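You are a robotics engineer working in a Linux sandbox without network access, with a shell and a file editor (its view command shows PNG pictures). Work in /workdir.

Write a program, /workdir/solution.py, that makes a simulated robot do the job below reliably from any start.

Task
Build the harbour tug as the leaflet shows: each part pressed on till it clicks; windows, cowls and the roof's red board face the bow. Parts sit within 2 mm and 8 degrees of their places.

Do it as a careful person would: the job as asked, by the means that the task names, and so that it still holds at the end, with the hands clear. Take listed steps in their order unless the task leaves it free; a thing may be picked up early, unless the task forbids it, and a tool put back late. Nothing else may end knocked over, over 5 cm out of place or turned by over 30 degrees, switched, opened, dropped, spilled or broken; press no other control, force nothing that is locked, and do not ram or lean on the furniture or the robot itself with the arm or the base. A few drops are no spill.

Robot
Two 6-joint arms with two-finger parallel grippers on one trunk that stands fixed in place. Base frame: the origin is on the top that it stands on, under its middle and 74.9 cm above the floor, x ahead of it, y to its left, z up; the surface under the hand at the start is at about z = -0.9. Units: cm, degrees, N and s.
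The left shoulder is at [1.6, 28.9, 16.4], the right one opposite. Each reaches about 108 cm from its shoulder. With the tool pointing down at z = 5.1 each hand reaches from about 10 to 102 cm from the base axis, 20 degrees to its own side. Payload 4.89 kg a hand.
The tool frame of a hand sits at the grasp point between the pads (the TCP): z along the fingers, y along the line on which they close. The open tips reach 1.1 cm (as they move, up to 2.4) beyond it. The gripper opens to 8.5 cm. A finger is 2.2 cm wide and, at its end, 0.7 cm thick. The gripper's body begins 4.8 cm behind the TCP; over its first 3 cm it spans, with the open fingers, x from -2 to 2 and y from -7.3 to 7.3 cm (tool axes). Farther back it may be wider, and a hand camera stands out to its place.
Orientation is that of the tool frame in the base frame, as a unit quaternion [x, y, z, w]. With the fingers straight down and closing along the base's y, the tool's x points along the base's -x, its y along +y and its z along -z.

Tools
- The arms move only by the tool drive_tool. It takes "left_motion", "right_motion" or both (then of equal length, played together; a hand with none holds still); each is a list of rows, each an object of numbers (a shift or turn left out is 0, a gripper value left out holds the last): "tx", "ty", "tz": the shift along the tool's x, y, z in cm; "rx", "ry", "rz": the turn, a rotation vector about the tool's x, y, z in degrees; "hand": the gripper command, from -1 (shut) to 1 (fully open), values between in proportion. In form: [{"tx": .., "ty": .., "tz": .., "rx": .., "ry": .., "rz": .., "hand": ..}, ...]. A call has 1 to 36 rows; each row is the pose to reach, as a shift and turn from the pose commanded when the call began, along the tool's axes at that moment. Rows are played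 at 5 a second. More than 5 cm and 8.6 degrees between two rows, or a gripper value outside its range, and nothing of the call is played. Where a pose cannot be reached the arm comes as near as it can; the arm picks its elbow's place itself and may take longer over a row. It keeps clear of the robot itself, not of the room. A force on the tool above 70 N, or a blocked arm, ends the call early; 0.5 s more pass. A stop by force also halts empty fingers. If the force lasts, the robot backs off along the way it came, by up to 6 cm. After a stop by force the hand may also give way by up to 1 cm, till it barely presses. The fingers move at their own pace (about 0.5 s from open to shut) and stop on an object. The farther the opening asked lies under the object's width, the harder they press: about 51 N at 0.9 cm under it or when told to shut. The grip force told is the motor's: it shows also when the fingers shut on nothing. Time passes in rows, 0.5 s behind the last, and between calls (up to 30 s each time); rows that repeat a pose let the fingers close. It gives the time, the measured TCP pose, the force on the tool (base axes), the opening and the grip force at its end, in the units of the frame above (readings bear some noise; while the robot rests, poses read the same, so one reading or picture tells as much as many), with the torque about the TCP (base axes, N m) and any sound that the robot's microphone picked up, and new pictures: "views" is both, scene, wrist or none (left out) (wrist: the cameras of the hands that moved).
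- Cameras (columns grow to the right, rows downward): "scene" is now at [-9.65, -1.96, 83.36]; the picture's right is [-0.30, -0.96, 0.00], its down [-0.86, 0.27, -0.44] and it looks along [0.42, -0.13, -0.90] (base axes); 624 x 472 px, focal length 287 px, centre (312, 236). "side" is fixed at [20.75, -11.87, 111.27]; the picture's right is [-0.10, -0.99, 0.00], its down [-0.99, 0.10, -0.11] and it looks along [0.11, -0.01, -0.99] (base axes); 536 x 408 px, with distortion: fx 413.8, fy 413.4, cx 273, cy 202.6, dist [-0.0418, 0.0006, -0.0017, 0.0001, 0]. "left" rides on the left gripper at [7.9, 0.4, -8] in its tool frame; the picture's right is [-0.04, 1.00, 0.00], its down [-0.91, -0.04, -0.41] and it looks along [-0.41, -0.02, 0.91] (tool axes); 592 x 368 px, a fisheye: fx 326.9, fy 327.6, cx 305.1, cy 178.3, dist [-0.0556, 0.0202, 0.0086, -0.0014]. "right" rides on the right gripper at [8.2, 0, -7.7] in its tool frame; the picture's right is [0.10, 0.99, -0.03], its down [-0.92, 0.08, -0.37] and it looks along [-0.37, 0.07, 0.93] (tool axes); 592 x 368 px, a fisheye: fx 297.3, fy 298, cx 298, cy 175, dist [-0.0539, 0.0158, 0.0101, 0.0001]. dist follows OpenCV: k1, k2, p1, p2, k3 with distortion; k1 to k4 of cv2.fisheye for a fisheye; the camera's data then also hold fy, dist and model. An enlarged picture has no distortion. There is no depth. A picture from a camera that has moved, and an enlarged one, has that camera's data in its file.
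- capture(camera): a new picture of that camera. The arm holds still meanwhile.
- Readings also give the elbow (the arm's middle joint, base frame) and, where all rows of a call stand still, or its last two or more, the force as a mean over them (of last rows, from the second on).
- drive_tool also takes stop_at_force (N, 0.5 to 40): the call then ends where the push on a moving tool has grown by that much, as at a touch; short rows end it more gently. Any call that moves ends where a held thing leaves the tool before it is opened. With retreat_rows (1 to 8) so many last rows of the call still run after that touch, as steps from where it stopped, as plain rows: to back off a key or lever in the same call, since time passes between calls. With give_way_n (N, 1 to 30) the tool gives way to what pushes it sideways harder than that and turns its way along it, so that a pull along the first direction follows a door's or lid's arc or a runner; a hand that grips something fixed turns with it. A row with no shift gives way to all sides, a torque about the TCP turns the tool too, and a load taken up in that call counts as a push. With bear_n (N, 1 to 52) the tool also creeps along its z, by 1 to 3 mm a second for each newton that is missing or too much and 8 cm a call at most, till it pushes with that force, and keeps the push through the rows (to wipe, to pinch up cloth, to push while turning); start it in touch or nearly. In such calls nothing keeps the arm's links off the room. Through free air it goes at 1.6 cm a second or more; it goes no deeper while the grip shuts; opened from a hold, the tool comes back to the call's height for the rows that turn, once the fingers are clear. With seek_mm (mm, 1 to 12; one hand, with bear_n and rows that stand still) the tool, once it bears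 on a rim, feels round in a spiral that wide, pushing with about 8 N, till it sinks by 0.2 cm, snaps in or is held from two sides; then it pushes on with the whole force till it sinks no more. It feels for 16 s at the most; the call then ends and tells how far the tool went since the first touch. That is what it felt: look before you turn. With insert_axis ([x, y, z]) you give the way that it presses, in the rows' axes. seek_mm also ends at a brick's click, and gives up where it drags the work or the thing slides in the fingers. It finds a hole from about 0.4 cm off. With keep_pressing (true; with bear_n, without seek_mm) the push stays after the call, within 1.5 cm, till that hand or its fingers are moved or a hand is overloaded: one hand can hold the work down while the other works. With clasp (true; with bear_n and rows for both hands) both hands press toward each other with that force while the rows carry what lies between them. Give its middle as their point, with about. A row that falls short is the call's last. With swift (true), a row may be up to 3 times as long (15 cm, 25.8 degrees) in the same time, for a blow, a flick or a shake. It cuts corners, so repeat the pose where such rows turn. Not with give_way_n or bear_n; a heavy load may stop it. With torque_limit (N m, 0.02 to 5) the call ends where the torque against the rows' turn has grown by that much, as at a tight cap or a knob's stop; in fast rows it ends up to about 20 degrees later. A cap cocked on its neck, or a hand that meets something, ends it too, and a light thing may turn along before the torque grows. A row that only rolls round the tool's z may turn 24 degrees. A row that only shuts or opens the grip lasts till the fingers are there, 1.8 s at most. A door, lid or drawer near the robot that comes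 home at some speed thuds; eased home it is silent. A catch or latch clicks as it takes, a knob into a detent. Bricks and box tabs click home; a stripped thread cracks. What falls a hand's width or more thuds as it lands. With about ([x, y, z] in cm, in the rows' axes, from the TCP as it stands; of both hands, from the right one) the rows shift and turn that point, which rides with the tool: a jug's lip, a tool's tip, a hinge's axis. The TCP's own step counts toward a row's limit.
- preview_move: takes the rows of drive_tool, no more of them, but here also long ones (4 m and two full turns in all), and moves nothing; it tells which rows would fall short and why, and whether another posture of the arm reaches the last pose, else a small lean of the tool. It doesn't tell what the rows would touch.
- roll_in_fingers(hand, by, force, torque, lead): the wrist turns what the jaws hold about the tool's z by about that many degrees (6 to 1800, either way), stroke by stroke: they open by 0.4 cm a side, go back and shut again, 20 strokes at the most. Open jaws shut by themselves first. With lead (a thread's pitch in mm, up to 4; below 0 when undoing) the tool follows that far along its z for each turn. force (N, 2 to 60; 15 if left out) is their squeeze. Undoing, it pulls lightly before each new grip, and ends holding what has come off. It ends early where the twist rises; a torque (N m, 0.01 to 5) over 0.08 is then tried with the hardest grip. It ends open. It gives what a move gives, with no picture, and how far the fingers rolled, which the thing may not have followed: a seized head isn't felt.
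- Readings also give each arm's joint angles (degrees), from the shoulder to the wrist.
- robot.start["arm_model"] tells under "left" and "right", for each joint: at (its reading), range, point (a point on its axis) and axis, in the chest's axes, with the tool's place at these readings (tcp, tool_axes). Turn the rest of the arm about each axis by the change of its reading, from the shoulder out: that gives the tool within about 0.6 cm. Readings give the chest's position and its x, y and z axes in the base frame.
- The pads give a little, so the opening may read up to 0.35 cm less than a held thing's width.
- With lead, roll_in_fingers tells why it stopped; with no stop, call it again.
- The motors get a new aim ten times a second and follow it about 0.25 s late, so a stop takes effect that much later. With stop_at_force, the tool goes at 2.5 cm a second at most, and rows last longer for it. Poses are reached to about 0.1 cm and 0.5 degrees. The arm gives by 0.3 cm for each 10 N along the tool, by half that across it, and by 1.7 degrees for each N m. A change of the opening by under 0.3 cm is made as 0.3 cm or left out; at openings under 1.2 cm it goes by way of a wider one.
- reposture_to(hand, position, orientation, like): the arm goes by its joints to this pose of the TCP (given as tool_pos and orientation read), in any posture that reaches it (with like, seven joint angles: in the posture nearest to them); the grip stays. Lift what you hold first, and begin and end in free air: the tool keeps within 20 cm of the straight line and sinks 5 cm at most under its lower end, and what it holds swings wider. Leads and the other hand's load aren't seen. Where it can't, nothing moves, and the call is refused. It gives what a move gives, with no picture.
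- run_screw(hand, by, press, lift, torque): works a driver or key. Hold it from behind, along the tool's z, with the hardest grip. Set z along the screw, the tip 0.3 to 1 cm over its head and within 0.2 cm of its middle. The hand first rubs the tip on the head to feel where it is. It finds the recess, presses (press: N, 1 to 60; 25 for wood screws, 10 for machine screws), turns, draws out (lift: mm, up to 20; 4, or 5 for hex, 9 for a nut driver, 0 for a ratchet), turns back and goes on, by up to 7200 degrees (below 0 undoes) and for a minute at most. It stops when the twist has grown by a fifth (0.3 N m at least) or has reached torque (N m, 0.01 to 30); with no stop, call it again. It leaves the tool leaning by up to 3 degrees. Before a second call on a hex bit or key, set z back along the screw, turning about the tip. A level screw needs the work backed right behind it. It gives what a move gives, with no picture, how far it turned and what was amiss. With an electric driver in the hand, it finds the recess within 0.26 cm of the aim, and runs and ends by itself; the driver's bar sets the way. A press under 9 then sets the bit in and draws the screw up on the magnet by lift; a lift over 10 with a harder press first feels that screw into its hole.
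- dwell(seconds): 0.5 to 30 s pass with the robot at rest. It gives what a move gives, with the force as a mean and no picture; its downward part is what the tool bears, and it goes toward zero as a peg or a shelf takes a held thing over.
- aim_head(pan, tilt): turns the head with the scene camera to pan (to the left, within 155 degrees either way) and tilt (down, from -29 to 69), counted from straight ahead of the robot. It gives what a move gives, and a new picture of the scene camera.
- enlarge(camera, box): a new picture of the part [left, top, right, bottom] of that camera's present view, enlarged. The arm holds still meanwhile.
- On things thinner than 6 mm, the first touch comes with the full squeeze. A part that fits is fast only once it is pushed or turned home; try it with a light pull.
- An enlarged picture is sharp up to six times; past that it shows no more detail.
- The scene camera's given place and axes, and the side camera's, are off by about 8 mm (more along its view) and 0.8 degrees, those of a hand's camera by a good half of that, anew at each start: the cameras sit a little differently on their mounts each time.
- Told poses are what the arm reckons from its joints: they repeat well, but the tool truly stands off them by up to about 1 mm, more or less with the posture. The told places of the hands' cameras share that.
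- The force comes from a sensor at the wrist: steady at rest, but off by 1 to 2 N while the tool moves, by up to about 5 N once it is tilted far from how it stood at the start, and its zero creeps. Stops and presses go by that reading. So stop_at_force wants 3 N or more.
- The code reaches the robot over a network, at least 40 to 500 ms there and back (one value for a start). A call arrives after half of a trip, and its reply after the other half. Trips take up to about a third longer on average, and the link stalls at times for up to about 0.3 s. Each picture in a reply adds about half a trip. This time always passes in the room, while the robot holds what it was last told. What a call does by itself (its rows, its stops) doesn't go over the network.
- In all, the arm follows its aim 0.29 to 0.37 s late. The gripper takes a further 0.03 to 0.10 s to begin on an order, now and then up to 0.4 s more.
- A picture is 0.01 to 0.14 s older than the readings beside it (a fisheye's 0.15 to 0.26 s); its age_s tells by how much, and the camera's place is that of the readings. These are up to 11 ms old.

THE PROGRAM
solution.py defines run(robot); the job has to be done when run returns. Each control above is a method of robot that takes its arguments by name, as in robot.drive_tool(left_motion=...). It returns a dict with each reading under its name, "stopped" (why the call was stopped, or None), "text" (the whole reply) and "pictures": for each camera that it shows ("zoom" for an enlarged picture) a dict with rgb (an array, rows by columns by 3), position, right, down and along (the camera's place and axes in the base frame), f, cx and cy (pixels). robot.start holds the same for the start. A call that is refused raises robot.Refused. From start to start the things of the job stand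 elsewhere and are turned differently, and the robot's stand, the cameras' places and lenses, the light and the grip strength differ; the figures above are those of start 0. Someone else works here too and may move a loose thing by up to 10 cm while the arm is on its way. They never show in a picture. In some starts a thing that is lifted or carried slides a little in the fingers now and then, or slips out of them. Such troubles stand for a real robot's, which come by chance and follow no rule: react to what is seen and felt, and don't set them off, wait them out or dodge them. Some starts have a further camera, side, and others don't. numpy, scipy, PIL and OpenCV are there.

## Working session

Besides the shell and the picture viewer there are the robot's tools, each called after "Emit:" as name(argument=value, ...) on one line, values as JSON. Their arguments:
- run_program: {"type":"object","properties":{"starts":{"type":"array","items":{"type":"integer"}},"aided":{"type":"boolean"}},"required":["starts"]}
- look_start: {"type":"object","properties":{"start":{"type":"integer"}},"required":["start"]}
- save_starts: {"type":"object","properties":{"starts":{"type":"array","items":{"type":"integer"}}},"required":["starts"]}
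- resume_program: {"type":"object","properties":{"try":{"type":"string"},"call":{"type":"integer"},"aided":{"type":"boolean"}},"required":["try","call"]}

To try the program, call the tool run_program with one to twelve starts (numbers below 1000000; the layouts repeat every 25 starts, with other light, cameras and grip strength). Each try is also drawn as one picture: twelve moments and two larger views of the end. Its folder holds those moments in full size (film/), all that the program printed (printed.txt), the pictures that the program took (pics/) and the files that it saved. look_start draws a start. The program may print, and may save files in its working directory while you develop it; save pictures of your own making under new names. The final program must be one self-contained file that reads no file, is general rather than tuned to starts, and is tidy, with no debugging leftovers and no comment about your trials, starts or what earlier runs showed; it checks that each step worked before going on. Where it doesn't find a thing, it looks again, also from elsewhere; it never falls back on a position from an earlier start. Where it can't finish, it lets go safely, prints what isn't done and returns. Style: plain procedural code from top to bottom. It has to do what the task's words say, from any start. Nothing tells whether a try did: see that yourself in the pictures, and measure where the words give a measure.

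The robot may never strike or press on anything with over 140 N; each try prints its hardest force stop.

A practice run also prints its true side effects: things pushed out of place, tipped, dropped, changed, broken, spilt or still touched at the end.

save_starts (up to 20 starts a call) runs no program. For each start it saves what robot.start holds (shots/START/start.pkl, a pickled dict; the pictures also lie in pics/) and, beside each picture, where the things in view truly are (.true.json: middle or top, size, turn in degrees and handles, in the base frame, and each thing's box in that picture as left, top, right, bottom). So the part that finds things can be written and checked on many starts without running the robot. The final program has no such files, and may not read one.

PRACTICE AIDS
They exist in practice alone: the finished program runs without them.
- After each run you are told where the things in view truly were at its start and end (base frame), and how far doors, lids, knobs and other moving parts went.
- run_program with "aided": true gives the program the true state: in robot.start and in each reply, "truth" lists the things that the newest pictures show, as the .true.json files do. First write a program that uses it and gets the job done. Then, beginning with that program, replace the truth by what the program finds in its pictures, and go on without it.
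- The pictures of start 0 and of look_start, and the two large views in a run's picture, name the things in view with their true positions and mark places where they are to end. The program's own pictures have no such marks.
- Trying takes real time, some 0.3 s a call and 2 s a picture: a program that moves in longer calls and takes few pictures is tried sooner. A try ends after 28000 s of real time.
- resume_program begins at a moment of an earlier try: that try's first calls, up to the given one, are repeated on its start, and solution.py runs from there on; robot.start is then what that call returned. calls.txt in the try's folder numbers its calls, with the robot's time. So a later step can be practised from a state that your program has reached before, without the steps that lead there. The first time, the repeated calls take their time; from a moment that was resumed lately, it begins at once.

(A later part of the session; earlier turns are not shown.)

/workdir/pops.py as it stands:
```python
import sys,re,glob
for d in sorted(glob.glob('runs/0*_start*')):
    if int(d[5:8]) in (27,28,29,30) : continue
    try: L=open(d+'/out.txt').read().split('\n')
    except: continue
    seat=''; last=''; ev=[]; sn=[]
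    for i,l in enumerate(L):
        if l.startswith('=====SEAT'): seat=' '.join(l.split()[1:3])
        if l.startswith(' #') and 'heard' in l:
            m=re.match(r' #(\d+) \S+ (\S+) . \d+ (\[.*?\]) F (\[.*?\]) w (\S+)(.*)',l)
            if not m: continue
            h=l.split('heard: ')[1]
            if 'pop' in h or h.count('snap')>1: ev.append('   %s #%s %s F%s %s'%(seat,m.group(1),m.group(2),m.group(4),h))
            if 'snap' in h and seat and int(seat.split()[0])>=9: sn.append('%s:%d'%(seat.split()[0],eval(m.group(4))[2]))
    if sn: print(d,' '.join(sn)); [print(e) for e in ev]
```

Emit:
run_program(starts=[113,116,117,118,119,120,121,139])

```text
start 113: the program ran to its end; ended at 1723 s after 790 calls; force stops 0; side effects: none; picture: runs/034_start113/film.png
truly, at the start (base frame, cm): deckhouse middle [44.7, -8.4, 2.2], turned 91.0 degrees; towing winch middle [41.9, 20.2, 2.1], turned 169.0 degrees; engine hatch middle [38.0, -20.2, 1.5], turned -12.0 degrees; lifeboat middle [25.3, 18.7, 1.7], turned -172.0 degrees; anchor windlass middle [15.9, -31.8, 0.9], turned 174.0 degrees; wheelhouse middle [43.3, -44.7, 2.2], turned -145.0 degrees; wheelhouse roof middle [35.6, -43.3, 1.4], turned 160.0 degrees; signal mast middle [27.0, 41.7, 0.2], turned 161.0 degrees; roof beacon middle [24.3, -42.7, 1.3], turned -47.0 degrees; smokestack middle [55.6, 17.9, 1.2], turned -35.0 degrees; smokestack crown middle [32.1, 31.6, 1.2], turned 33.0 degrees; bollard middle [24.7, -32.9, 1.3], turned 75.0 degrees; bollard middle [23.7, 25.2, 1.3], turned 15.0 degrees; bollard middle [15.0, -23.1, 0.4], turned 118.0 degrees; life raft middle [48.1, 10.0, 1.3], turned 124.0 degrees; life raft middle [39.2, -26.2, 1.3], turned 144.0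 degrees
truly, at the end (base frame, cm): deckhouse middle [28.4, -8.2, 6.2], turned -96.0 degrees; towing winch middle [29.4, 1.5, 6.1], turned 84.0 degrees; engine hatch middle [29.9, 5.8, 5.5], turned 84.0 degrees; lifeboat middle [29.9, 5.8, 7.0], turned -96.0 degrees; anchor windlass middle [27.4, -18.1, 5.8], turned 84.0 degrees; wheelhouse middle [27.9, -12.6, 8.9], turned -96.0 degrees; wheelhouse roof middle [27.9, -12.6, 10.8], turned -96.0 degrees; signal mast middle [28.1, -11.2, 15.0], turned -96.0 degrees; roof beacon middle [27.8, -14.0, 12.1], turned -19.0 degrees; smokestack middle [28.5, -7.1, 9.5], turned -106.0 degrees; smokestack crown middle [28.5, -7.1, 11.7], turned -8.0 degrees; bollard middle [28.5, 9.8, 5.7], turned 162.0 degrees; bollard middle [27.0, -21.5, 5.7], turned -93.0 degrees; bollard middle [32.1, 9.4, 5.7], turned 147.0 degrees; life raft middle [24.6, -3.5, 5.7], turned -96.0 degrees; life raft middle [33.1, -4.4, 5.7], turned 85.0 degrees
Trying again: the smokestack slipped out of the fingers.
The tug is built.

start 116: the program ran to its end; ended at 1728 s after 750 calls; force stops 0; side effects: none; picture: runs/034_start116/film.png
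truly, at the start (base frame, cm): deckhouse middle [45.6, -2.7, 1.9], turned -74.0 degrees; towing winch middle [49.8, 22.5, 1.8], turned 65.0 degrees; engine hatch middle [48.8, -14.7, 1.2], turned 163.0 degrees; lifeboat middle [30.8, 22.7, 1.4], turned -47.0 degrees; anchor windlass middle [39.9, -47.5, 0.3], turned -169.0 degrees; wheelhouse middle [29.6, -42.5, 1.9], turned -150.0 degrees; wheelhouse roof middle [47.6, -48.1, 0.3], turned -178.0 degrees; signal mast middle [35.6, 32.9, 0.8], turned 68.0 degrees; roof beacon middle [20.1, -31.1, 0.2], turned 166.0 degrees; smokestack middle [45.4, 29.8, 1.7], turned -114.0 degrees; smokestack crown middle [48.4, 33.5, 0.9], turned -63.0 degrees; bollard middle [42.5, -24.0, 1.0], turned -136.0 degrees; bollard middle [22.1, 42.5, 0.2], turned 32.0 degrees; bollard middle [28.1, -34.3, 1.0], turned 155.0 degrees; life raft middle [31.7, 36.8, 1.0], turned 88.0 degrees; life raft middle [48.9, -22.3, 1.0], turned -58.0 degrees
truly, at the end (base frame, cm): deckhouse middle [31.9, -4.9, 5.8], turned -86.0 degrees; towing winch middle [31.3, 4.7, 5.7], turned 94.0 degrees; engine hatch middle [31.1, 8.9, 5.1], turned -87.0 degrees; lifeboat middle [31.1, 8.9, 6.5], turned 93.0 degrees; anchor windlass middle [32.5, -14.5, 5.4], turned -86.0 degrees; wheelhouse middle [32.2, -9.1, 8.5], turned -87.0 degrees; wheelhouse roof middle [32.2, -9.1, 10.3], turned -87.0 degrees; signal mast middle [32.1, -7.7, 14.4], turned -86.0 degrees; roof beacon middle [32.3, -10.5, 11.6], turned -47.0 degrees; smokestack middle [31.9, -3.7, 9.0], turned -92.0 degrees; smokestack crown middle [31.9, -3.7, 11.2], turned 174.0 degrees; bollard middle [32.7, -17.9, 5.3], turned -118.0 degrees; bollard middle [32.6, 12.8, 5.3], turned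 167.0 degrees; bollard middle [29.1, 12.5, 5.3], turned -178.0 degrees; life raft middle [27.5, -0.9, 5.3], turned -87.0 degrees; life raft middle [35.9, -0.4, 5.3], turned 94.0 degrees
Trying again: the roof does not sit well between the fingers.
The tug is built.

start 117: the program ran to its end; ended at 1463 s after 706 calls; force stops 1, the hardest at 70 N; side effects: none; picture: runs/034_start117/film.png
truly, at the start (base frame, cm): deckhouse middle [46.4, 0.7, 1.5], turned 106.0 degrees; towing winch middle [53.1, 35.5, 1.0], turned 63.0 degrees; engine hatch middle [43.1, -15.7, 0.8], turned -20.0 degrees; lifeboat middle [23.4, 38.9, 1.0], turned -43.0 degrees; anchor windlass middle [45.3, -37.3, 0.7], turned 39.0 degrees; wheelhouse middle [37.0, -31.7, 1.5], turned 26.0 degrees; wheelhouse roof middle [39.3, -44.2, 0.7], turned 155.0 degrees; signal mast middle [45.1, 17.9, 0.3], turned 144.0 degrees; roof beacon middle [52.9, -35.0, 0.1], turned -1.0 degrees; smokestack middle [17.4, 35.9, 0.4], turned -87.0 degrees; smokestack crown middle [42.2, 46.3, -0.4], turned -128.0 degrees; bollard middle [48.3, 26.4, 0.6], turned 36.0 degrees; bollard middle [31.4, 32.4, 0.6], turned -19.0 degrees; bollard middle [32.3, -34.2, 0.6], turned -155.0 degrees; life raft middle [25.6, 26.6, 0.6], turned 56.0 degrees; life raft middle [43.2, -29.1, 0.6], turned 62.0 degrees
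truly, at the end (base frame, cm): deckhouse middle [31.1, -4.3, 5.5], turned -90.0 degrees; towing winch middle [31.1, 5.5, 5.4], turned -89.0 degrees; engine hatch middle [31.0, 9.8, 4.8], turned 91.0 degrees; lifeboat middle [31.0, 9.8, 6.2], turned -90.0 degrees; anchor windlass middle [31.2, -14.3, 5.1], turned 90.0 degrees; wheelhouse middle [31.2, -8.7, 8.2], turned -90.0 degrees; wheelhouse roof middle [31.2, -8.7, 10.1], turned -90.0 degrees; signal mast middle [31.1, -7.3, 14.3], turned -90.0 degrees; roof beacon middle [31.2, -10.2, 11.4], turned -143.0 degrees; smokestack middle [31.1, -3.2, 8.8], turned -88.0 degrees; smokestack crown middle [31.1, -3.2, 11.0], turned -54.0 degrees; bollard middle [32.8, 13.6, 5.0], turned 122.0 degrees; bollard middle [29.2, 13.6, 5.0], turned 119.0 degrees; bollard middle [31.2, -17.7, 5.0], turned 16.0 degrees; life raft middle [35.4, 0.0, 5.0], turned 90.0 degrees; life raft middle [26.8, -0.1, 5.0], turned -90.0 degrees
Trying again: the fingers did not close on the bollard.
The tug is built.

start 118: the program ran to its end; ended at 1767 s after 851 calls; force stops 0; side effects: none; picture: runs/034_start118/film.png
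truly, at the start (base frame, cm): deckhouse middle [46.0, 5.8, 2.1], turned 88.0 degrees; towing winch middle [40.1, 36.4, 2.0], turned -51.0 degrees; engine hatch middle [44.3, -9.3, 1.4], turned -74.0 degrees; lifeboat middle [39.0, 43.0, 1.6], turned 111.0 degrees; anchor windlass middle [17.5, -17.0, 0.4], turned -107.0 degrees; wheelhouse middle [6.3, -16.7, 1.2], turned -74.0 degrees; wheelhouse roof middle [45.2, -36.1, 1.3], turned 142.0 degrees; signal mast middle [45.9, 52.9, 0.4], turned 107.0 degrees; roof beacon middle [39.0, -32.8, 1.1], turned 82.0 degrees; smokestack middle [37.0, 52.0, 1.1], turned 169.0 degrees; smokestack crown middle [57.4, 29.4, 0.2], turned 163.0 degrees; bollard middle [35.1, 37.6, 1.1], turned 143.0 degrees; bollard middle [22.6, -37.0, 1.1], turned 117.0 degrees; bollard middle [26.7, -34.9, 1.1], turned -23.0 degrees; life raft middle [22.2, 19.5, 0.3], turned 74.0 degrees; life raft middle [29.6, -39.9, 0.3], turned 85.0 degrees
truly, at the end (base frame, cm): deckhouse middle [32.0, 4.3, 6.3], turned -92.0 degrees; towing winch middle [32.4, 14.6, 6.1], turned -92.0 degrees; engine hatch middle [32.6, 19.0, 5.5], turned -93.0 degrees; lifeboat middle [32.6, 19.0, 7.0], turned 88.0 degrees; anchor windlass middle [31.6, -6.0, 5.8], turned -92.0 degrees; wheelhouse middle [31.9, -0.3, 9.1], turned -92.0 degrees; wheelhouse roof middle [31.9, -0.3, 11.0], turned -92.0 degrees; signal mast middle [31.9, 1.2, 15.4], turned -92.0 degrees; roof beacon middle [31.8, -1.8, 12.4], turned -176.0 degrees; smokestack middle [32.1, 5.5, 9.7], turned -72.0 degrees; smokestack crown middle [32.1, 5.5, 12.0], turned -32.0 degrees; bollard middle [31.5, -9.6, 5.7], turned -133.0 degrees; bollard middle [30.8, 23.1, 5.7], turned 168.0 degrees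; bollard middle [34.6, 22.9, 5.7], turned -143.0 degrees; life raft middle [36.7, 8.6, 5.8], turned 88.0 degrees; life raft middle [27.7, 9.0, 5.8], turned -92.0 degrees
Trying again: the bollard is no longer where it was.
The tug is built.

start 119: the program ran to its end; ended at 1747 s after 799 calls; force stops 0; side effects: none; picture: runs/034_start119/film.png
truly, at the start (base frame, cm): deckhouse middle [43.5, -0.4, 2.5], turned 92.0 degrees; towing winch middle [30.9, 38.3, 2.4], turned -144.0 degrees; engine hatch middle [41.9, -12.9, 1.8], turned 3.0 degrees; lifeboat middle [3.4, 26.2, 1.1], turned -73.0 degrees; anchor windlass middle [37.2, -48.1, 0.9], turned 113.0 degrees; wheelhouse middle [22.3, -34.5, 2.5], turned -47.0 degrees; wheelhouse roof middle [35.6, -34.7, 1.7], turned -23.0 degrees; signal mast middle [28.3, 32.8, 1.3], turned 89.0 degrees; roof beacon middle [49.0, -44.3, 0.7], turned 140.0 degrees; smokestack middle [45.5, 11.8, 2.3], turned 59.0 degrees; smokestack crown middle [19.3, 46.5, 0.6], turned -165.0 degrees; bollard middle [44.4, 20.0, 1.6], turned 160.0 degrees; bollard middle [48.8, 36.4, 0.7], turned -2.0 degrees; bollard middle [18.4, -26.1, 0.7], turned -50.0 degrees; life raft middle [37.7, 44.5, 0.7], turned 158.0 degrees; life raft middle [26.1, -45.8, 0.7], turned -21.0 degrees
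truly, at the end (base frame, cm): deckhouse middle [29.2, -3.0, 6.7], turned -88.0 degrees; towing winch middle [28.8, 7.3, 6.6], turned -88.0 degrees; engine hatch middle [28.6, 11.8, 6.0], turned 92.0 degrees; lifeboat middle [28.6, 11.8, 7.5], turned 92.0 degrees; anchor windlass middle [29.6, -13.3, 6.3], turned 92.0 degrees; wheelhouse middle [29.4, -7.5, 9.5], turned -88.0 degrees; wheelhouse roof middle [29.4, -7.5, 11.5], turned -88.0 degrees; signal mast middle [29.3, -6.0, 15.9], turned -87.0 degrees; roof beacon middle [29.5, -9.0, 12.9], turned -64.0 degrees; smokestack middle [29.2, -1.8, 10.1], turned -171.0 degrees; smokestack crown middle [29.2, -1.8, 12.5], turned -1.0 degrees; bollard middle [26.6, 15.7, 6.2], turned -178.0 degrees; bollard middle [29.8, -16.9, 6.2], turned 3.0 degrees; bollard middle [30.3, 15.9, 6.2], turned 66.0 degrees; life raft middle [33.5, 1.7, 6.2], turned 92.0 degrees; life raft middle [24.5, 1.3, 6.2], turned -88.0 degrees
The tug is built.

start 120: the program ran to its end; ended at 1638 s after 733 calls; force stops 0; side effects: none; picture: runs/034_start120/film.png
truly, at the start (base frame, cm): deckhouse middle [43.4, 5.8, 2.2], turned -87.0 degrees; towing winch middle [44.0, 19.0, 2.1], turned -36.0 degrees; engine hatch middle [44.6, -5.4, 1.5], turned 90.0 degrees; lifeboat middle [53.0, 33.6, 0.8], turned -61.0 degrees; anchor windlass middle [18.3, -19.3, 0.6], turned 173.0 degrees; wheelhouse middle [41.1, -26.9, 2.2], turned -101.0 degrees; wheelhouse roof middle [20.3, -43.3, 0.5], turned -17.0 degrees; signal mast middle [25.8, 45.6, 1.1], turned -56.0 degrees; roof beacon middle [18.7, -4.0, 0.4], turned -171.0 degrees; smokestack middle [42.7, 28.9, 2.1], turned 152.0 degrees; smokestack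 crown middle [45.4, 55.6, 0.4], turned 55.0 degrees; bollard middle [46.2, 39.0, 1.3], turned -157.0 degrees; bollard middle [33.1, 53.6, 0.4], turned -61.0 degrees; bollard middle [37.8, -33.1, 1.3], turned 144.0 degrees; life raft middle [20.9, 32.3, 1.3], turned -48.0 degrees; life raft middle [32.6, -23.8, 1.3], turned 114.0 degrees
truly, at the end (base frame, cm): deckhouse middle [29.3, 5.1, 6.2], turned -88.0 degrees; towing winch middle [29.0, 14.7, 6.1], turned 92.0 degrees; engine hatch middle [28.9, 19.0, 5.5], turned 92.0 degrees; lifeboat middle [28.9, 19.0, 6.9], turned -89.0 degrees; anchor windlass middle [29.6, -4.7, 5.8], turned 92.0 degrees; wheelhouse middle [29.4, 0.7, 8.8], turned -88.0 degrees; wheelhouse roof middle [29.4, 0.7, 10.7], turned -88.0 degrees; signal mast middle [29.4, 2.1, 14.8], turned -88.0 degrees; roof beacon middle [29.4, -0.7, 12.0], turned -160.0 degrees; smokestack middle [29.2, 6.2, 9.4], turned -5.0 degrees; smokestack crown middle [29.2, 6.2, 11.6], turned 125.0 degrees; bollard middle [29.7, -8.1, 5.7], turned -12.0 degrees; bollard middle [30.5, 22.8, 5.7], turned 169.0 degrees; bollard middle [27.0, 22.7, 5.7], turned -174.0 degrees; life raft middle [33.4, 9.4, 5.7], turned 92.0 degrees; life raft middle [24.9, 9.2, 5.7], turned -88.0 degrees
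The tug is built.

start 121: the program ran to its end; ended at 2084 s after 801 calls; force stops 0; side effects: none; picture: runs/034_start121/film.png
truly, at the start (base frame, cm): deckhouse middle [45.7, 4.9, 1.4], turned 81.0 degrees; towing winch middle [27.2, 32.1, 1.3], turned 67.0 degrees; engine hatch middle [48.2, -8.8, 0.7], turned -18.0 degrees; lifeboat middle [67.3, 34.0, 0.1], turned 130.0 degrees; anchor windlass middle [46.1, -24.1, 0.7], turned 53.0 degrees; wheelhouse middle [18.9, -7.8, 0.6], turned -1.0 degrees; wheelhouse roof middle [47.8, -39.1, 0.3], turned -67.0 degrees; signal mast middle [35.7, 41.9, 0.3], turned -12.0 degrees; roof beacon middle [43.8, -14.9, 0.5], turned 123.0 degrees; smokestack middle [43.7, 17.8, 1.2], turned -152.0 degrees; smokestack crown middle [31.0, 53.6, -0.4], turned -118.0 degrees; bollard middle [49.4, 52.6, -0.3], turned -16.0 degrees; bollard middle [18.4, 40.7, -0.3], turned 166.0 degrees; bollard middle [36.0, -21.4, 0.5], turned -60.0 degrees; life raft middle [19.6, 26.5, -0.3], turned 70.0 degrees; life raft middle [19.7, -23.7, -0.3], turned 87.0 degrees
truly, at the end (base frame, cm): deckhouse middle [30.7, 4.0, 5.3], turned -91.0 degrees; towing winch middle [30.9, 13.5, 5.2], turned 88.0 degrees; engine hatch middle [31.0, 17.7, 4.6], turned 88.0 degrees; lifeboat middle [31.0, 17.7, 6.0], turned -92.0 degrees; anchor windlass middle [30.4, -5.6, 4.9], turned -92.0 degrees; wheelhouse middle [18.9, -7.8, 0.6], turned -1.0 degrees; wheelhouse roof middle [47.8, -39.1, 0.3], turned -67.0 degrees; signal mast middle [35.7, 41.9, 0.3], turned -12.0 degrees; roof beacon middle [43.8, -14.9, 0.5], turned 123.0 degrees; smokestack middle [43.7, 17.8, 1.2], turned -152.0 degrees; smokestack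 crown middle [31.0, 53.6, -0.4], turned -118.0 degrees; bollard middle [30.3, -9.0, 4.8], turned -10.0 degrees; bollard middle [32.9, 21.3, 4.8], turned 107.0 degrees; bollard middle [29.3, 21.4, 4.8], turned -178.0 degrees; life raft middle [34.9, 8.0, 4.8], turned 89.0 degrees; life raft middle [26.6, 8.2, 4.8], turned -91.0 degrees
Trying again: the bollard slipped out of the fingers.
Trying again: something is in the way of grasping the bollard.
Not finished: the green light is not to be found. Not fitted: green light, wheelhouse, smokestack, roof, crown, mast, beacon.

start 139: the program ran to its end; ended at 1556 s after 764 calls; force stops 0; side effects: none; picture: runs/034_start139/film.png
truly, at the start (base frame, cm): deckhouse middle [46.6, 1.6, 1.9], turned 102.0 degrees; towing winch middle [47.8, -10.8, 1.7], turned -30.0 degrees; engine hatch middle [35.3, 37.6, 1.2], turned -102.0 degrees; lifeboat middle [29.9, 47.5, 1.1], turned 179.0 degrees; anchor windlass middle [43.0, -24.5, 1.1], turned 151.0 degrees; wheelhouse middle [50.6, -35.9, 1.9], turned -148.0 degrees; wheelhouse roof middle [23.9, -24.0, 0.8], turned 31.0 degrees; signal mast middle [49.4, 37.8, 0.4], turned -25.0 degrees; roof beacon middle [42.9, -43.6, 0.0], turned 116.0 degrees; smokestack middle [44.0, 43.2, 1.7], turned 166.0 degrees; smokestack crown middle [17.7, 50.0, 0.0], turned -96.0 degrees; bollard middle [18.4, 33.9, 0.1], turned -174.0 degrees; bollard middle [47.7, 26.8, 0.9], turned -29.0 degrees; bollard middle [41.1, -30.6, 0.9], turned 29.0 degrees; life raft middle [23.2, 35.4, 1.0], turned -98.0 degrees; life raft middle [47.5, -28.1, 1.0], turned 160.0 degrees
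truly, at the end (base frame, cm): deckhouse middle [31.6, 0.8, 6.0], turned -84.0 degrees; towing winch middle [30.6, 10.8, 5.8], turned -84.0 degrees; engine hatch middle [30.1, 15.1, 5.2], turned -84.0 degrees; lifeboat middle [30.1, 15.1, 6.7], turned 96.0 degrees; anchor windlass middle [32.7, -9.3, 5.5], turned -84.0 degrees; wheelhouse middle [32.1, -3.6, 8.7], turned -84.0 degrees; wheelhouse roof middle [32.1, -3.6, 10.6], turned -84.0 degrees; signal mast middle [31.9, -2.2, 14.9], turned 96.0 degrees; roof beacon middle [32.2, -5.1, 12.0], turned 167.0 degrees; smokestack middle [31.5, 2.0, 9.3], turned -68.0 degrees; smokestack crown middle [31.5, 2.0, 11.6], turned -133.0 degrees; bollard middle [27.9, 18.8, 5.4], turned 154.0 degrees; bollard middle [31.6, 19.2, 5.4], turned 154.0 degrees; bollard middle [33.0, -12.7, 5.4], turned -102.0 degrees; life raft middle [35.5, 5.6, 5.5], turned 96.0 degrees; life raft middle [26.8, 4.7, 5.5], turned -84.0 degrees
Trying again: the hatch slipped out of the fingers.
The tug is built.
```

```bash
cd /workdir; cat > cnt.py <<'EOF'
import sys,glob
for d in sorted(glob.glob('runs/%s_*'%sys.argv[1])):
    t=' '.join(l.split('heard')[1] for l in open(d+'/out.txt') if 'heard' in l)
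    print(d,'snap',t.count('snap'),'pop',t.count('pop'),'thud',t.count('thud'))
EOF
python cnt.py 034; python sm.py -t runs/034_* | cut -c1-520; python pops.py | tail -9
```

```text
runs/034_start113 snap 20 pop 0 thud 0
runs/034_start116 snap 22 pop 2 thud 0
runs/034_start117 snap 20 pop 0 thud 0
runs/034_start118 snap 20 pop 0 thud 0
runs/034_start119 snap 20 pop 0 thud 0
runs/034_start120 snap 21 pop 1 thud 0
runs/034_start121 snap 13 pop 0 thud 0
runs/034_start139 snap 20 pop 0 thud 1
runs/034_start113
 15 smokestack #592: [none] [D l 0/0 c-2.4] [l 44/45v c-0.8] {#617 travel<aim_at<fill  stopped in row 9 (left hand): the held thing left the tool; the commanded pose is now the measured one} !!drive the smokestack slipped out of the fingers [l 59/29v c-0.6] h13 |P 9@5*
runs/034_start116
 16 roof #558: [r 1/0 c-1.0] !!aim_at the roof does not sit well between the fingers [r 1/0 c-2.2] h10 |P 11@4* !!MEND !!hover_to_press the deckhouse cannot be reached from above |P* !!MENDED owed 0 missing 0
 19 beacon #674: [none] [D r 40/30 c5.4] [none] [D r 8/7v c3.3] [r 15/74v c3.3] h12 |P 8@4* !!MEND !!hover_to_press the deckhouse cannot be reached from above |P* !!MENDED owed 0 missing 0
runs/034_start117
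 1 bollard #106: [l 56/29v c1.6] !!pick_up the fingers did not close on the bollard [l 25/59v c2.3] h11 |P 10@5*
 17 crown #591: [l 0/0 c-1.1] {#601 take_hold<pick_up<fill  stopped in row 2 (left hand): the force on the tool passed its limit at 70 N (the readings are from after the stop); the commanded pose is now the me} h10 |P 10@6*
runs/034_start118
 0 bollard #77: [none] [D r 10/11 c0.8] !!pick_up the bollard is no longer where it was [none] [D r 3/3 c-0.2] [r 41/45v c1.0] h18 |P 12@4*
runs/034_start119
runs/034_start120
 16 roof #596: [r 45/44 c2.2] h22 |P 17@3* !!MEND !!hover_to_press the deckhouse cannot be reached from above |P* !!MENDED owed 0 missing 0
runs/034_start121
 1 bollard #120: [l 56/30v c1.6] {#130 travel<aim_at<fill  stopped in row 13 (left hand): the held thing left the tool; the commanded pose is now the measured one} !!drive the bollard slipped out of the fingers [none] [D r 1/3 c0.9] [r 57/30v c2.3] !!pick_up something is in the way of grasping the bollard [l 27/60 c3.0] h27 |P 7@5*
runs/034_start139
 6 hatch #287: [l 0/0 c-1.7] {#298 travel<aim_at<fill  heard: thud stopped in row 6 (left hand): the held thing left the tool; the commanded pose is now the measured one}*: thud stopped in ro !!drive the hatch slipped out of the fingers [l 0/0 c-1.8] h9 |P 13@5*
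   16 roof #608 bear_down<push_till_click<press_home F[-2.2, 0.2, 32.9] snap, pop
   19 beacon #734 bear_down<push_till_click<press_home F[-3.3, -2.9, 28.5] snap, pop
runs/034_start117 9:29 10:12 11:24 12:18 13:29 14:24 15:19 16:19 17:19 18:11 19:22
runs/034_start118 9:23 10:19 11:19 12:22 13:16 14:34 15:32 16:29 17:28 18:24 19:12
runs/034_start119 9:39 10:29 11:18 12:23 13:20 14:34 15:17 16:22 17:22 18:23 19:18
runs/034_start120 9:18 10:23 11:19 12:12 13:18 14:28 15:32 16:35 16:15 17:25 18:23 19:13
   16 roof #626 bear_down<push_till_click<press_home F[-3.1, 0.3, 35.0] snap, pop
runs/034_start121 9:35 10:18 11:17 12:17
runs/034_start139 9:23 10:23 11:30 12:12 13:23 14:23 15:19 16:23 17:18 18:22 19:17
```

```bash
cd /workdir && grep -E '^(SURVEY|INSPECT|SCAN|=====)' runs/034_start121/out.txt | sed -n '1p;/SEAT 13/,$p' | cut -c1-520; cat vw.py f.sh t26.py
```

```text
SURVEY 20 [('beaco', 44, -15, 46), ('bolla', 18, 41, 57), ('bolla', 49, 53, 43), ('bolla', 36, -21, 39), ('cowl', 54, 32, 78), ('cowl', 49, 21, 57), ('crown', 31, 54, 73), ('deckh', 46, 5, 70), ('green', 28, 59, 35), ('hatch', 48, -9, 69), ('life ', 20, 26, 55), ('life ', 20, -24, 56), ('lifeb', 67, 34, 91), ('mast', 36, 42, 74), ('red l', 53, -23, 65), ('roof', 48, -39, 73), ('smoke', 44, 18, 71), ('wheel', 19, -8, 80), ('winch', 27, 32, 53), ('windl', 46, -24, 62)]
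=====SEAT 13 green light call 596 cpu 137
INSPECT green light [28.44 59.4   0.05] -> []
SCAN [28.44 59.4   0.05] [('crown', 31, 54, 80)] HINTS [('smoke', 35, 71, 33), ('green', 36, 71, 42), ('red l', 36, 71, 34), ('smoke', 34, 57, 74), ('smoke', 34, 71, 58), ('mast', 35, 71, 62), ('mast', 35, 70, 70), ('mast', 33, 58, 68), ('mast', 36, 56, 50), ('mast', 25, 60, 48), ('mast', 34, 56, 47), ('green', 33, 57, 52), ('green', 33, 57, 45), ('green', 28, 60, 71), ('green', 35, 56, 52), ('green', 35, 71, 25), ('green', 32, 59, 45)]
INSPECT green light [28.45 59.51  0.05] -> []
INSPECT green light [32.82 57.38 -0.05] -> []
INSPECT green light [35.51 71.19 -0.02] -> []
INSPECT green light [26.74  0.02  7.39] -> []
SURVEY 7 [('beaco', 44, -15, 46), ('crown', 31, 54, 80), ('mast', 36, 42, 79), ('roof', 48, -39, 85), ('smoke', 44, 18, 76), ('smoke', 35, 57, 56), ('wheel', 19, -8, 70)]
INSPECT smokestack [35.06 56.73  1.1 ] -> []
INSPECT green light [28.83 59.5   0.08] -> []
INSPECT green light [ 14.92 -35.08   0.08] -> []
INSPECT green light [26.74  0.02  7.39] -> []
INSPECT green light [35.52 71.16  0.02] -> []
SURVEY 6 [('beaco', 44, -15, 46), ('crown', 31, 54, 82), ('mast', 36, 42, 79), ('roof', 48, -39, 85), ('smoke', 44, 18, 76), ('wheel', 19, -8, 70)]
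INSPECT green light [ 14.85 -35.32   0.04] -> []
INSPECT green light [34.89 56.42 -0.  ] -> []
INSPECT green light [28.24 58.96  0.01] -> []
INSPECT green light [26.74  0.02  7.39] -> []
INSPECT green light [38.48 68.01  0.05] -> []
INSPECT green light [34.81 70.66 -0.  ] -> []
INSPECT green light [32.03 58.43 -0.05] -> []
SURVEY 7 [('beaco', 44, -15, 44), ('crown', 31, 54, 82), ('green', 15, -35, 14), ('mast', 36, 42, 79), ('roof', 48, -39, 85), ('smoke', 44, 18, 84), ('wheel', 19, -8, 70)]
INSPECT green light [ 14.7  -34.96  -0.5 ] -> []
SCAN [ 14.7  -34.96  -0.5 ] [] HINTS [('winch', 14, -52, 21), ('winch', 11, -52, 36), ('winch', 14, -52, 22), ('bolla', 11, -51, 4), ('green', 15, -35, 53)]
INSPECT green light [ 14.77 -34.87  -0.44] -> []
INSPECT green light [26.74  0.02  7.39] -> []
INSPECT green light [35.21 54.93 -0.09] -> []
INSPECT green light [36.21 69.67 -0.03] -> []
INSPECT green light [38.55 67.78 -0.08] -> []
from lib import *
from PIL import Image
# usage: vw.py run size n[,n...] [raw]
V=loadrun(sys.argv[1]); build_kit(); sz=int(sys.argv[2]); ims=[]; last=None
for n in eval(sys.argv[3]):
    v=V[n]; k=sz/len(v.rgb); im=cv2.resize(v.rgb,(sz,sz),interpolation=cv2.INTER_AREA)
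    if v.filled!=last:
        for i,s in enumerate(world.seats): s.filled=i<v.filled
        model_boat(); last=v.filled
    world.held=v.held and Record(**v.held); done=set()
    for c,what,T,U,s in getattr(v,'fits',[])*(len(sys.argv)<5):
        if what is None or what in done: continue
        done.add(what); m=world.peg_model if what=='boat' else world.kit[what]
        if c=='check_grip': U=v.tool@U
        t=trace(m,U,v,.1,hand_cover(v)+[(world.body_model,U)] if what=='boat' else hand_cover(v)[:1],most=1500)
        if t:
            for a in ((t.at+.5)*k-.5).round().astype(int):
                if 0<=a.min() and a.max()<sz: im[a[1],a[0]]=(0,255,255) if what=='boat' else (255,0,255)
    cv2.putText(im,str(n),(3,14),0,.5,(255,255,0)); ims.append(im)
c=max(1,1280//sz); c=min(c,len(ims)); ims+=[0*ims[0]]*(-len(ims)%c)
Image.fromarray(np.vstack([np.hstack(ims[i:i+c]) for i in range(0,len(ims),c)])).save('pics/a.png')
print([(n,V[n].tag,V[n].hull[:3,3].round(2).tolist()) for n in eval(sys.argv[3])])
#!/bin/bash
awk "/=====SEAT $2 /{p=1;print;next} /=====SEAT/{p=0} p" /workdir/runs/$1/out.txt | sed 's/; the commanded pose.*//; s/np.float64//g; s/array//g; s/out of reach, approached as far as the arm can//' | cut -c1-${3:-210}
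from lib import *
# usage: t26.py "[(run,[[n,m],[k]])]"  -> what review finds
for d,sets in eval(sys.argv[1]):
    V=loadrun('runs/'+d); build_kit()
    for ns in sets:
        goto(V[ns[0]]); t=time.time()
        if '-k' not in sys.argv: world.loose=[]
        review([V[n] for n in ns],V[ns[0]].target,3 if len(ns)>1 else 18)
        print(d,ns,round(time.time()-t),[(p.kind,spot(inv(world.hull),p.middle).round(1).tolist(),round(p.support,2),round(float(p.votes),2),int(angle(p.pose[:3,2],Z))) for p in world.loose],'HINTS',[(p.kind,spot(inv(world.hull),p.middle).round().tolist(),round(float(p.votes),2)) for p in world.hints])
```

```bash
cd /workdir && ./f.sh 034_start121 13 150 | grep -E '^(photo|INSPECT)' | head -12; grep -B3 -E '^INSPECT green light \[28' runs/034_start121/out.txt | grep '^photo' | cut -c1-120; ./f.sh 034_start117 17 260 | sed -n 1,30p | grep -v 'travel<'
```

```text
photo 137 look<inspect<locate left [28.44 59.4   0.05] [28.55 50.62 17.77] [-48. -17. 144. 131. 104.  13.] cpu 137
photo 138 look<inspect<locate left [28.44 59.4   0.05] [40.64 59.21 15.55] [-53.   8. 120.  99. 104.  75.] cpu 138
INSPECT green light [28.44 59.4   0.05] -> []
photo 139 look<scan<locate left [28.44 59.4   0.05] [29.61 59.35 38.55] [-81. -25. 117.  79.  82.  38.] cpu 141
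photo 140 look<inspect<locate left [28.45 59.51  0.05] [37.19 59.3  17.71] [-60.  -1. 128. 106.  98.  64.] cpu 143
photo 141 look<inspect<locate left [28.45 59.51  0.05] [28.86 47.4  15.63] [-51. -30. 155. 142. 104.  37.] cpu 143
INSPECT green light [28.45 59.51  0.05] -> []
photo 142 look<inspect<locate left [32.82 57.38 -0.05] [33.08 48.58 17.74] [-51. -21. 146. 133.  96.  39.] cpu 145
photo 143 look<inspect<locate left [32.82 57.38 -0.05] [45.13 57.15 15.43] [-47.  11. 116.  97. 102.  80.] cpu 145
INSPECT green light [32.82 57.38 -0.05] -> []
photo 144 look<inspect<locate left [35.51 71.19 -0.02] [43.04 75.44 17.75] [-68.  14. 110. 102.  90.  85.] cpu 152
photo 145 look<inspect<locate left [35.51 71.19 -0.02] [30.02 81.78 15.63] [-97.  14. 124. 100.  61.  78.] cpu 152
photo 137 look<inspect<locate left [28.44 59.4   0.05] [28.55 50.62 17.77] [-48. -17. 144. 131. 104.  13.] cpu 137
photo 138 look<inspect<locate left [28.44 59.4   0.05] [40.64 59.21 15.55] [-53.   8. 120.  99. 104.  75.] cpu 138
photo 140 look<inspect<locate left [28.45 59.51  0.05] [37.19 59.3  17.71] [-60.  -1. 128. 106.  98.  64.] cpu 143
photo 141 look<inspect<locate left [28.45 59.51  0.05] [28.86 47.4  15.63] [-51. -30. 155. 142. 104.  37.] cpu 143
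photo 165 look<inspect<locate left [28.83 59.5   0.08] [24.83 51.79 17.83] [-64. -29. 150. 131.  89.  -4.] cpu 175
photo 166 look<inspect<locate left [28.83 59.5   0.08] [37.42 59.07 17.88] [-55.   8. 120. 101. 101.  41.] cpu 175
photo 192 look<inspect<locate left [28.24 58.96  0.01] [28.61 50.19 17.78] [-61. -28. 149. 130.  95.  29.] cpu 208
photo 193 look<inspect<locate left [28.24 58.96  0.01] [40.48 58.77 15.53] [-53.   7. 121.  99. 104.  75.] cpu 208
=====SEAT 17 crown call 591 cpu 111
photo 123 look<inspect<locate left [42.1  46.32 -0.49] [45.99 53.76 17.52] [-26.  17. 109.  97.  89. -60.] cpu 112
photo 124 look<inspect<locate left [42.1  46.32 -0.49] [34.55 42.1  17.54] [-18.  -9. 141. 142. 100. -18.] cpu 112
INSPECT crown [42.1  46.32 -0.49] -> [('crown', ([42.1 , 46.29, -0.4 ]), (0.95), 0.88)]
PLAN fit crown [42.1  46.29 -0.4 ] up [0.01 0.01 1.  ] l 0/0 c-1.1 play 1.2 slant 0.0 w 3.06 from [42.08 46.3   1.8 ] to [31.05 -3.17 13.16]
photo 125 take_hold<pick_up<fill left [42.1  46.29 -0.4 ] [38.9  53.85 14.5 ] [ -29.   -5.  141.  137.   89. -100.] cpu 113
   fit take_hold part sup 0.96 d [ 0.03 -0.   -0.01] r [-0.2  0.2 -0.2]
 #600 1252.3 approach<take_hold<pick_up l 17 [42.06, 46.33, 1.83] F [0.5, -0.6, -1.0] w 4.29
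 #601 1253.5 take_hold<pick_up<fill l 2 [42.08, 46.34, 1.85] F [-0.9, -0.9, -0.7] w 3.04 stopped in row 2 (left hand): the force on the tool passed its limit at 70 N (the readings are from after the stop)
 #602 1256.0 slide<pick_up<fill l 9 [42.1, 46.24, 6.29] F [-0.1, 0.5, -1.4] w 3.04
photo 126 aim_at<fill<build left [31.05 -3.18 13.09] [22.79 -3.85 26.13] [ 46.   6. 110. 115.  90.  48.] cpu 113
   fit check_grip part sup 0.74 d [-0.03  0.01  0.08] r [ 0.1  1.9 -0.1]
   fit check_grip part sup 0.74 d [-0.04  0.01  0.1 ] r [ 0.1  1.9 -0.1]
   fit sight_boat boat sup 0.70 d [ 0.03 -0.   -0.01] r [ 0. -0. -0.]
GOAL [31.05 -3.18 13.22]
 #605 1263.3 touch_down<set_on_peg<fill l 11 [31.13, -3.19, 14.17] F [0.0, -0.3, -1.2] w 3.04
 #606 1266.2 touch_down<set_on_peg<fill l 14 [31.02, -3.14, 13.33] F [-0.1, -0.9, -0.9] w 3.04 stopped in row 12 (left hand): FORCE
 #607 1267.6 bear_down<touch_down<set_on_peg l 3 [31.03, -3.14, 13.32] F [-0.2, -1.5, 5.6] w 3.04
 #608 1268.9 bear_down<touch_down<set_on_peg l 3 [31.04, -3.15, 13.33] F [-0.4, -0.5, 1.1] w 3.04
TOUCH 0.1 [-0.02  0.04] [31.05 -3.18]
 #609 1270.7 let_go<fill<build l 1 [31.05, -3.17, 13.23] F [0.2, -0.2, -1.7] w 3.67
 #610 1272.2 slide<let_go<fill l 4 [31.04, -3.15, 14.82] F [-0.6, -0.5, -2.3] w 3.67
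PRESSGOAL [31.05 -3.17 14.01]
```

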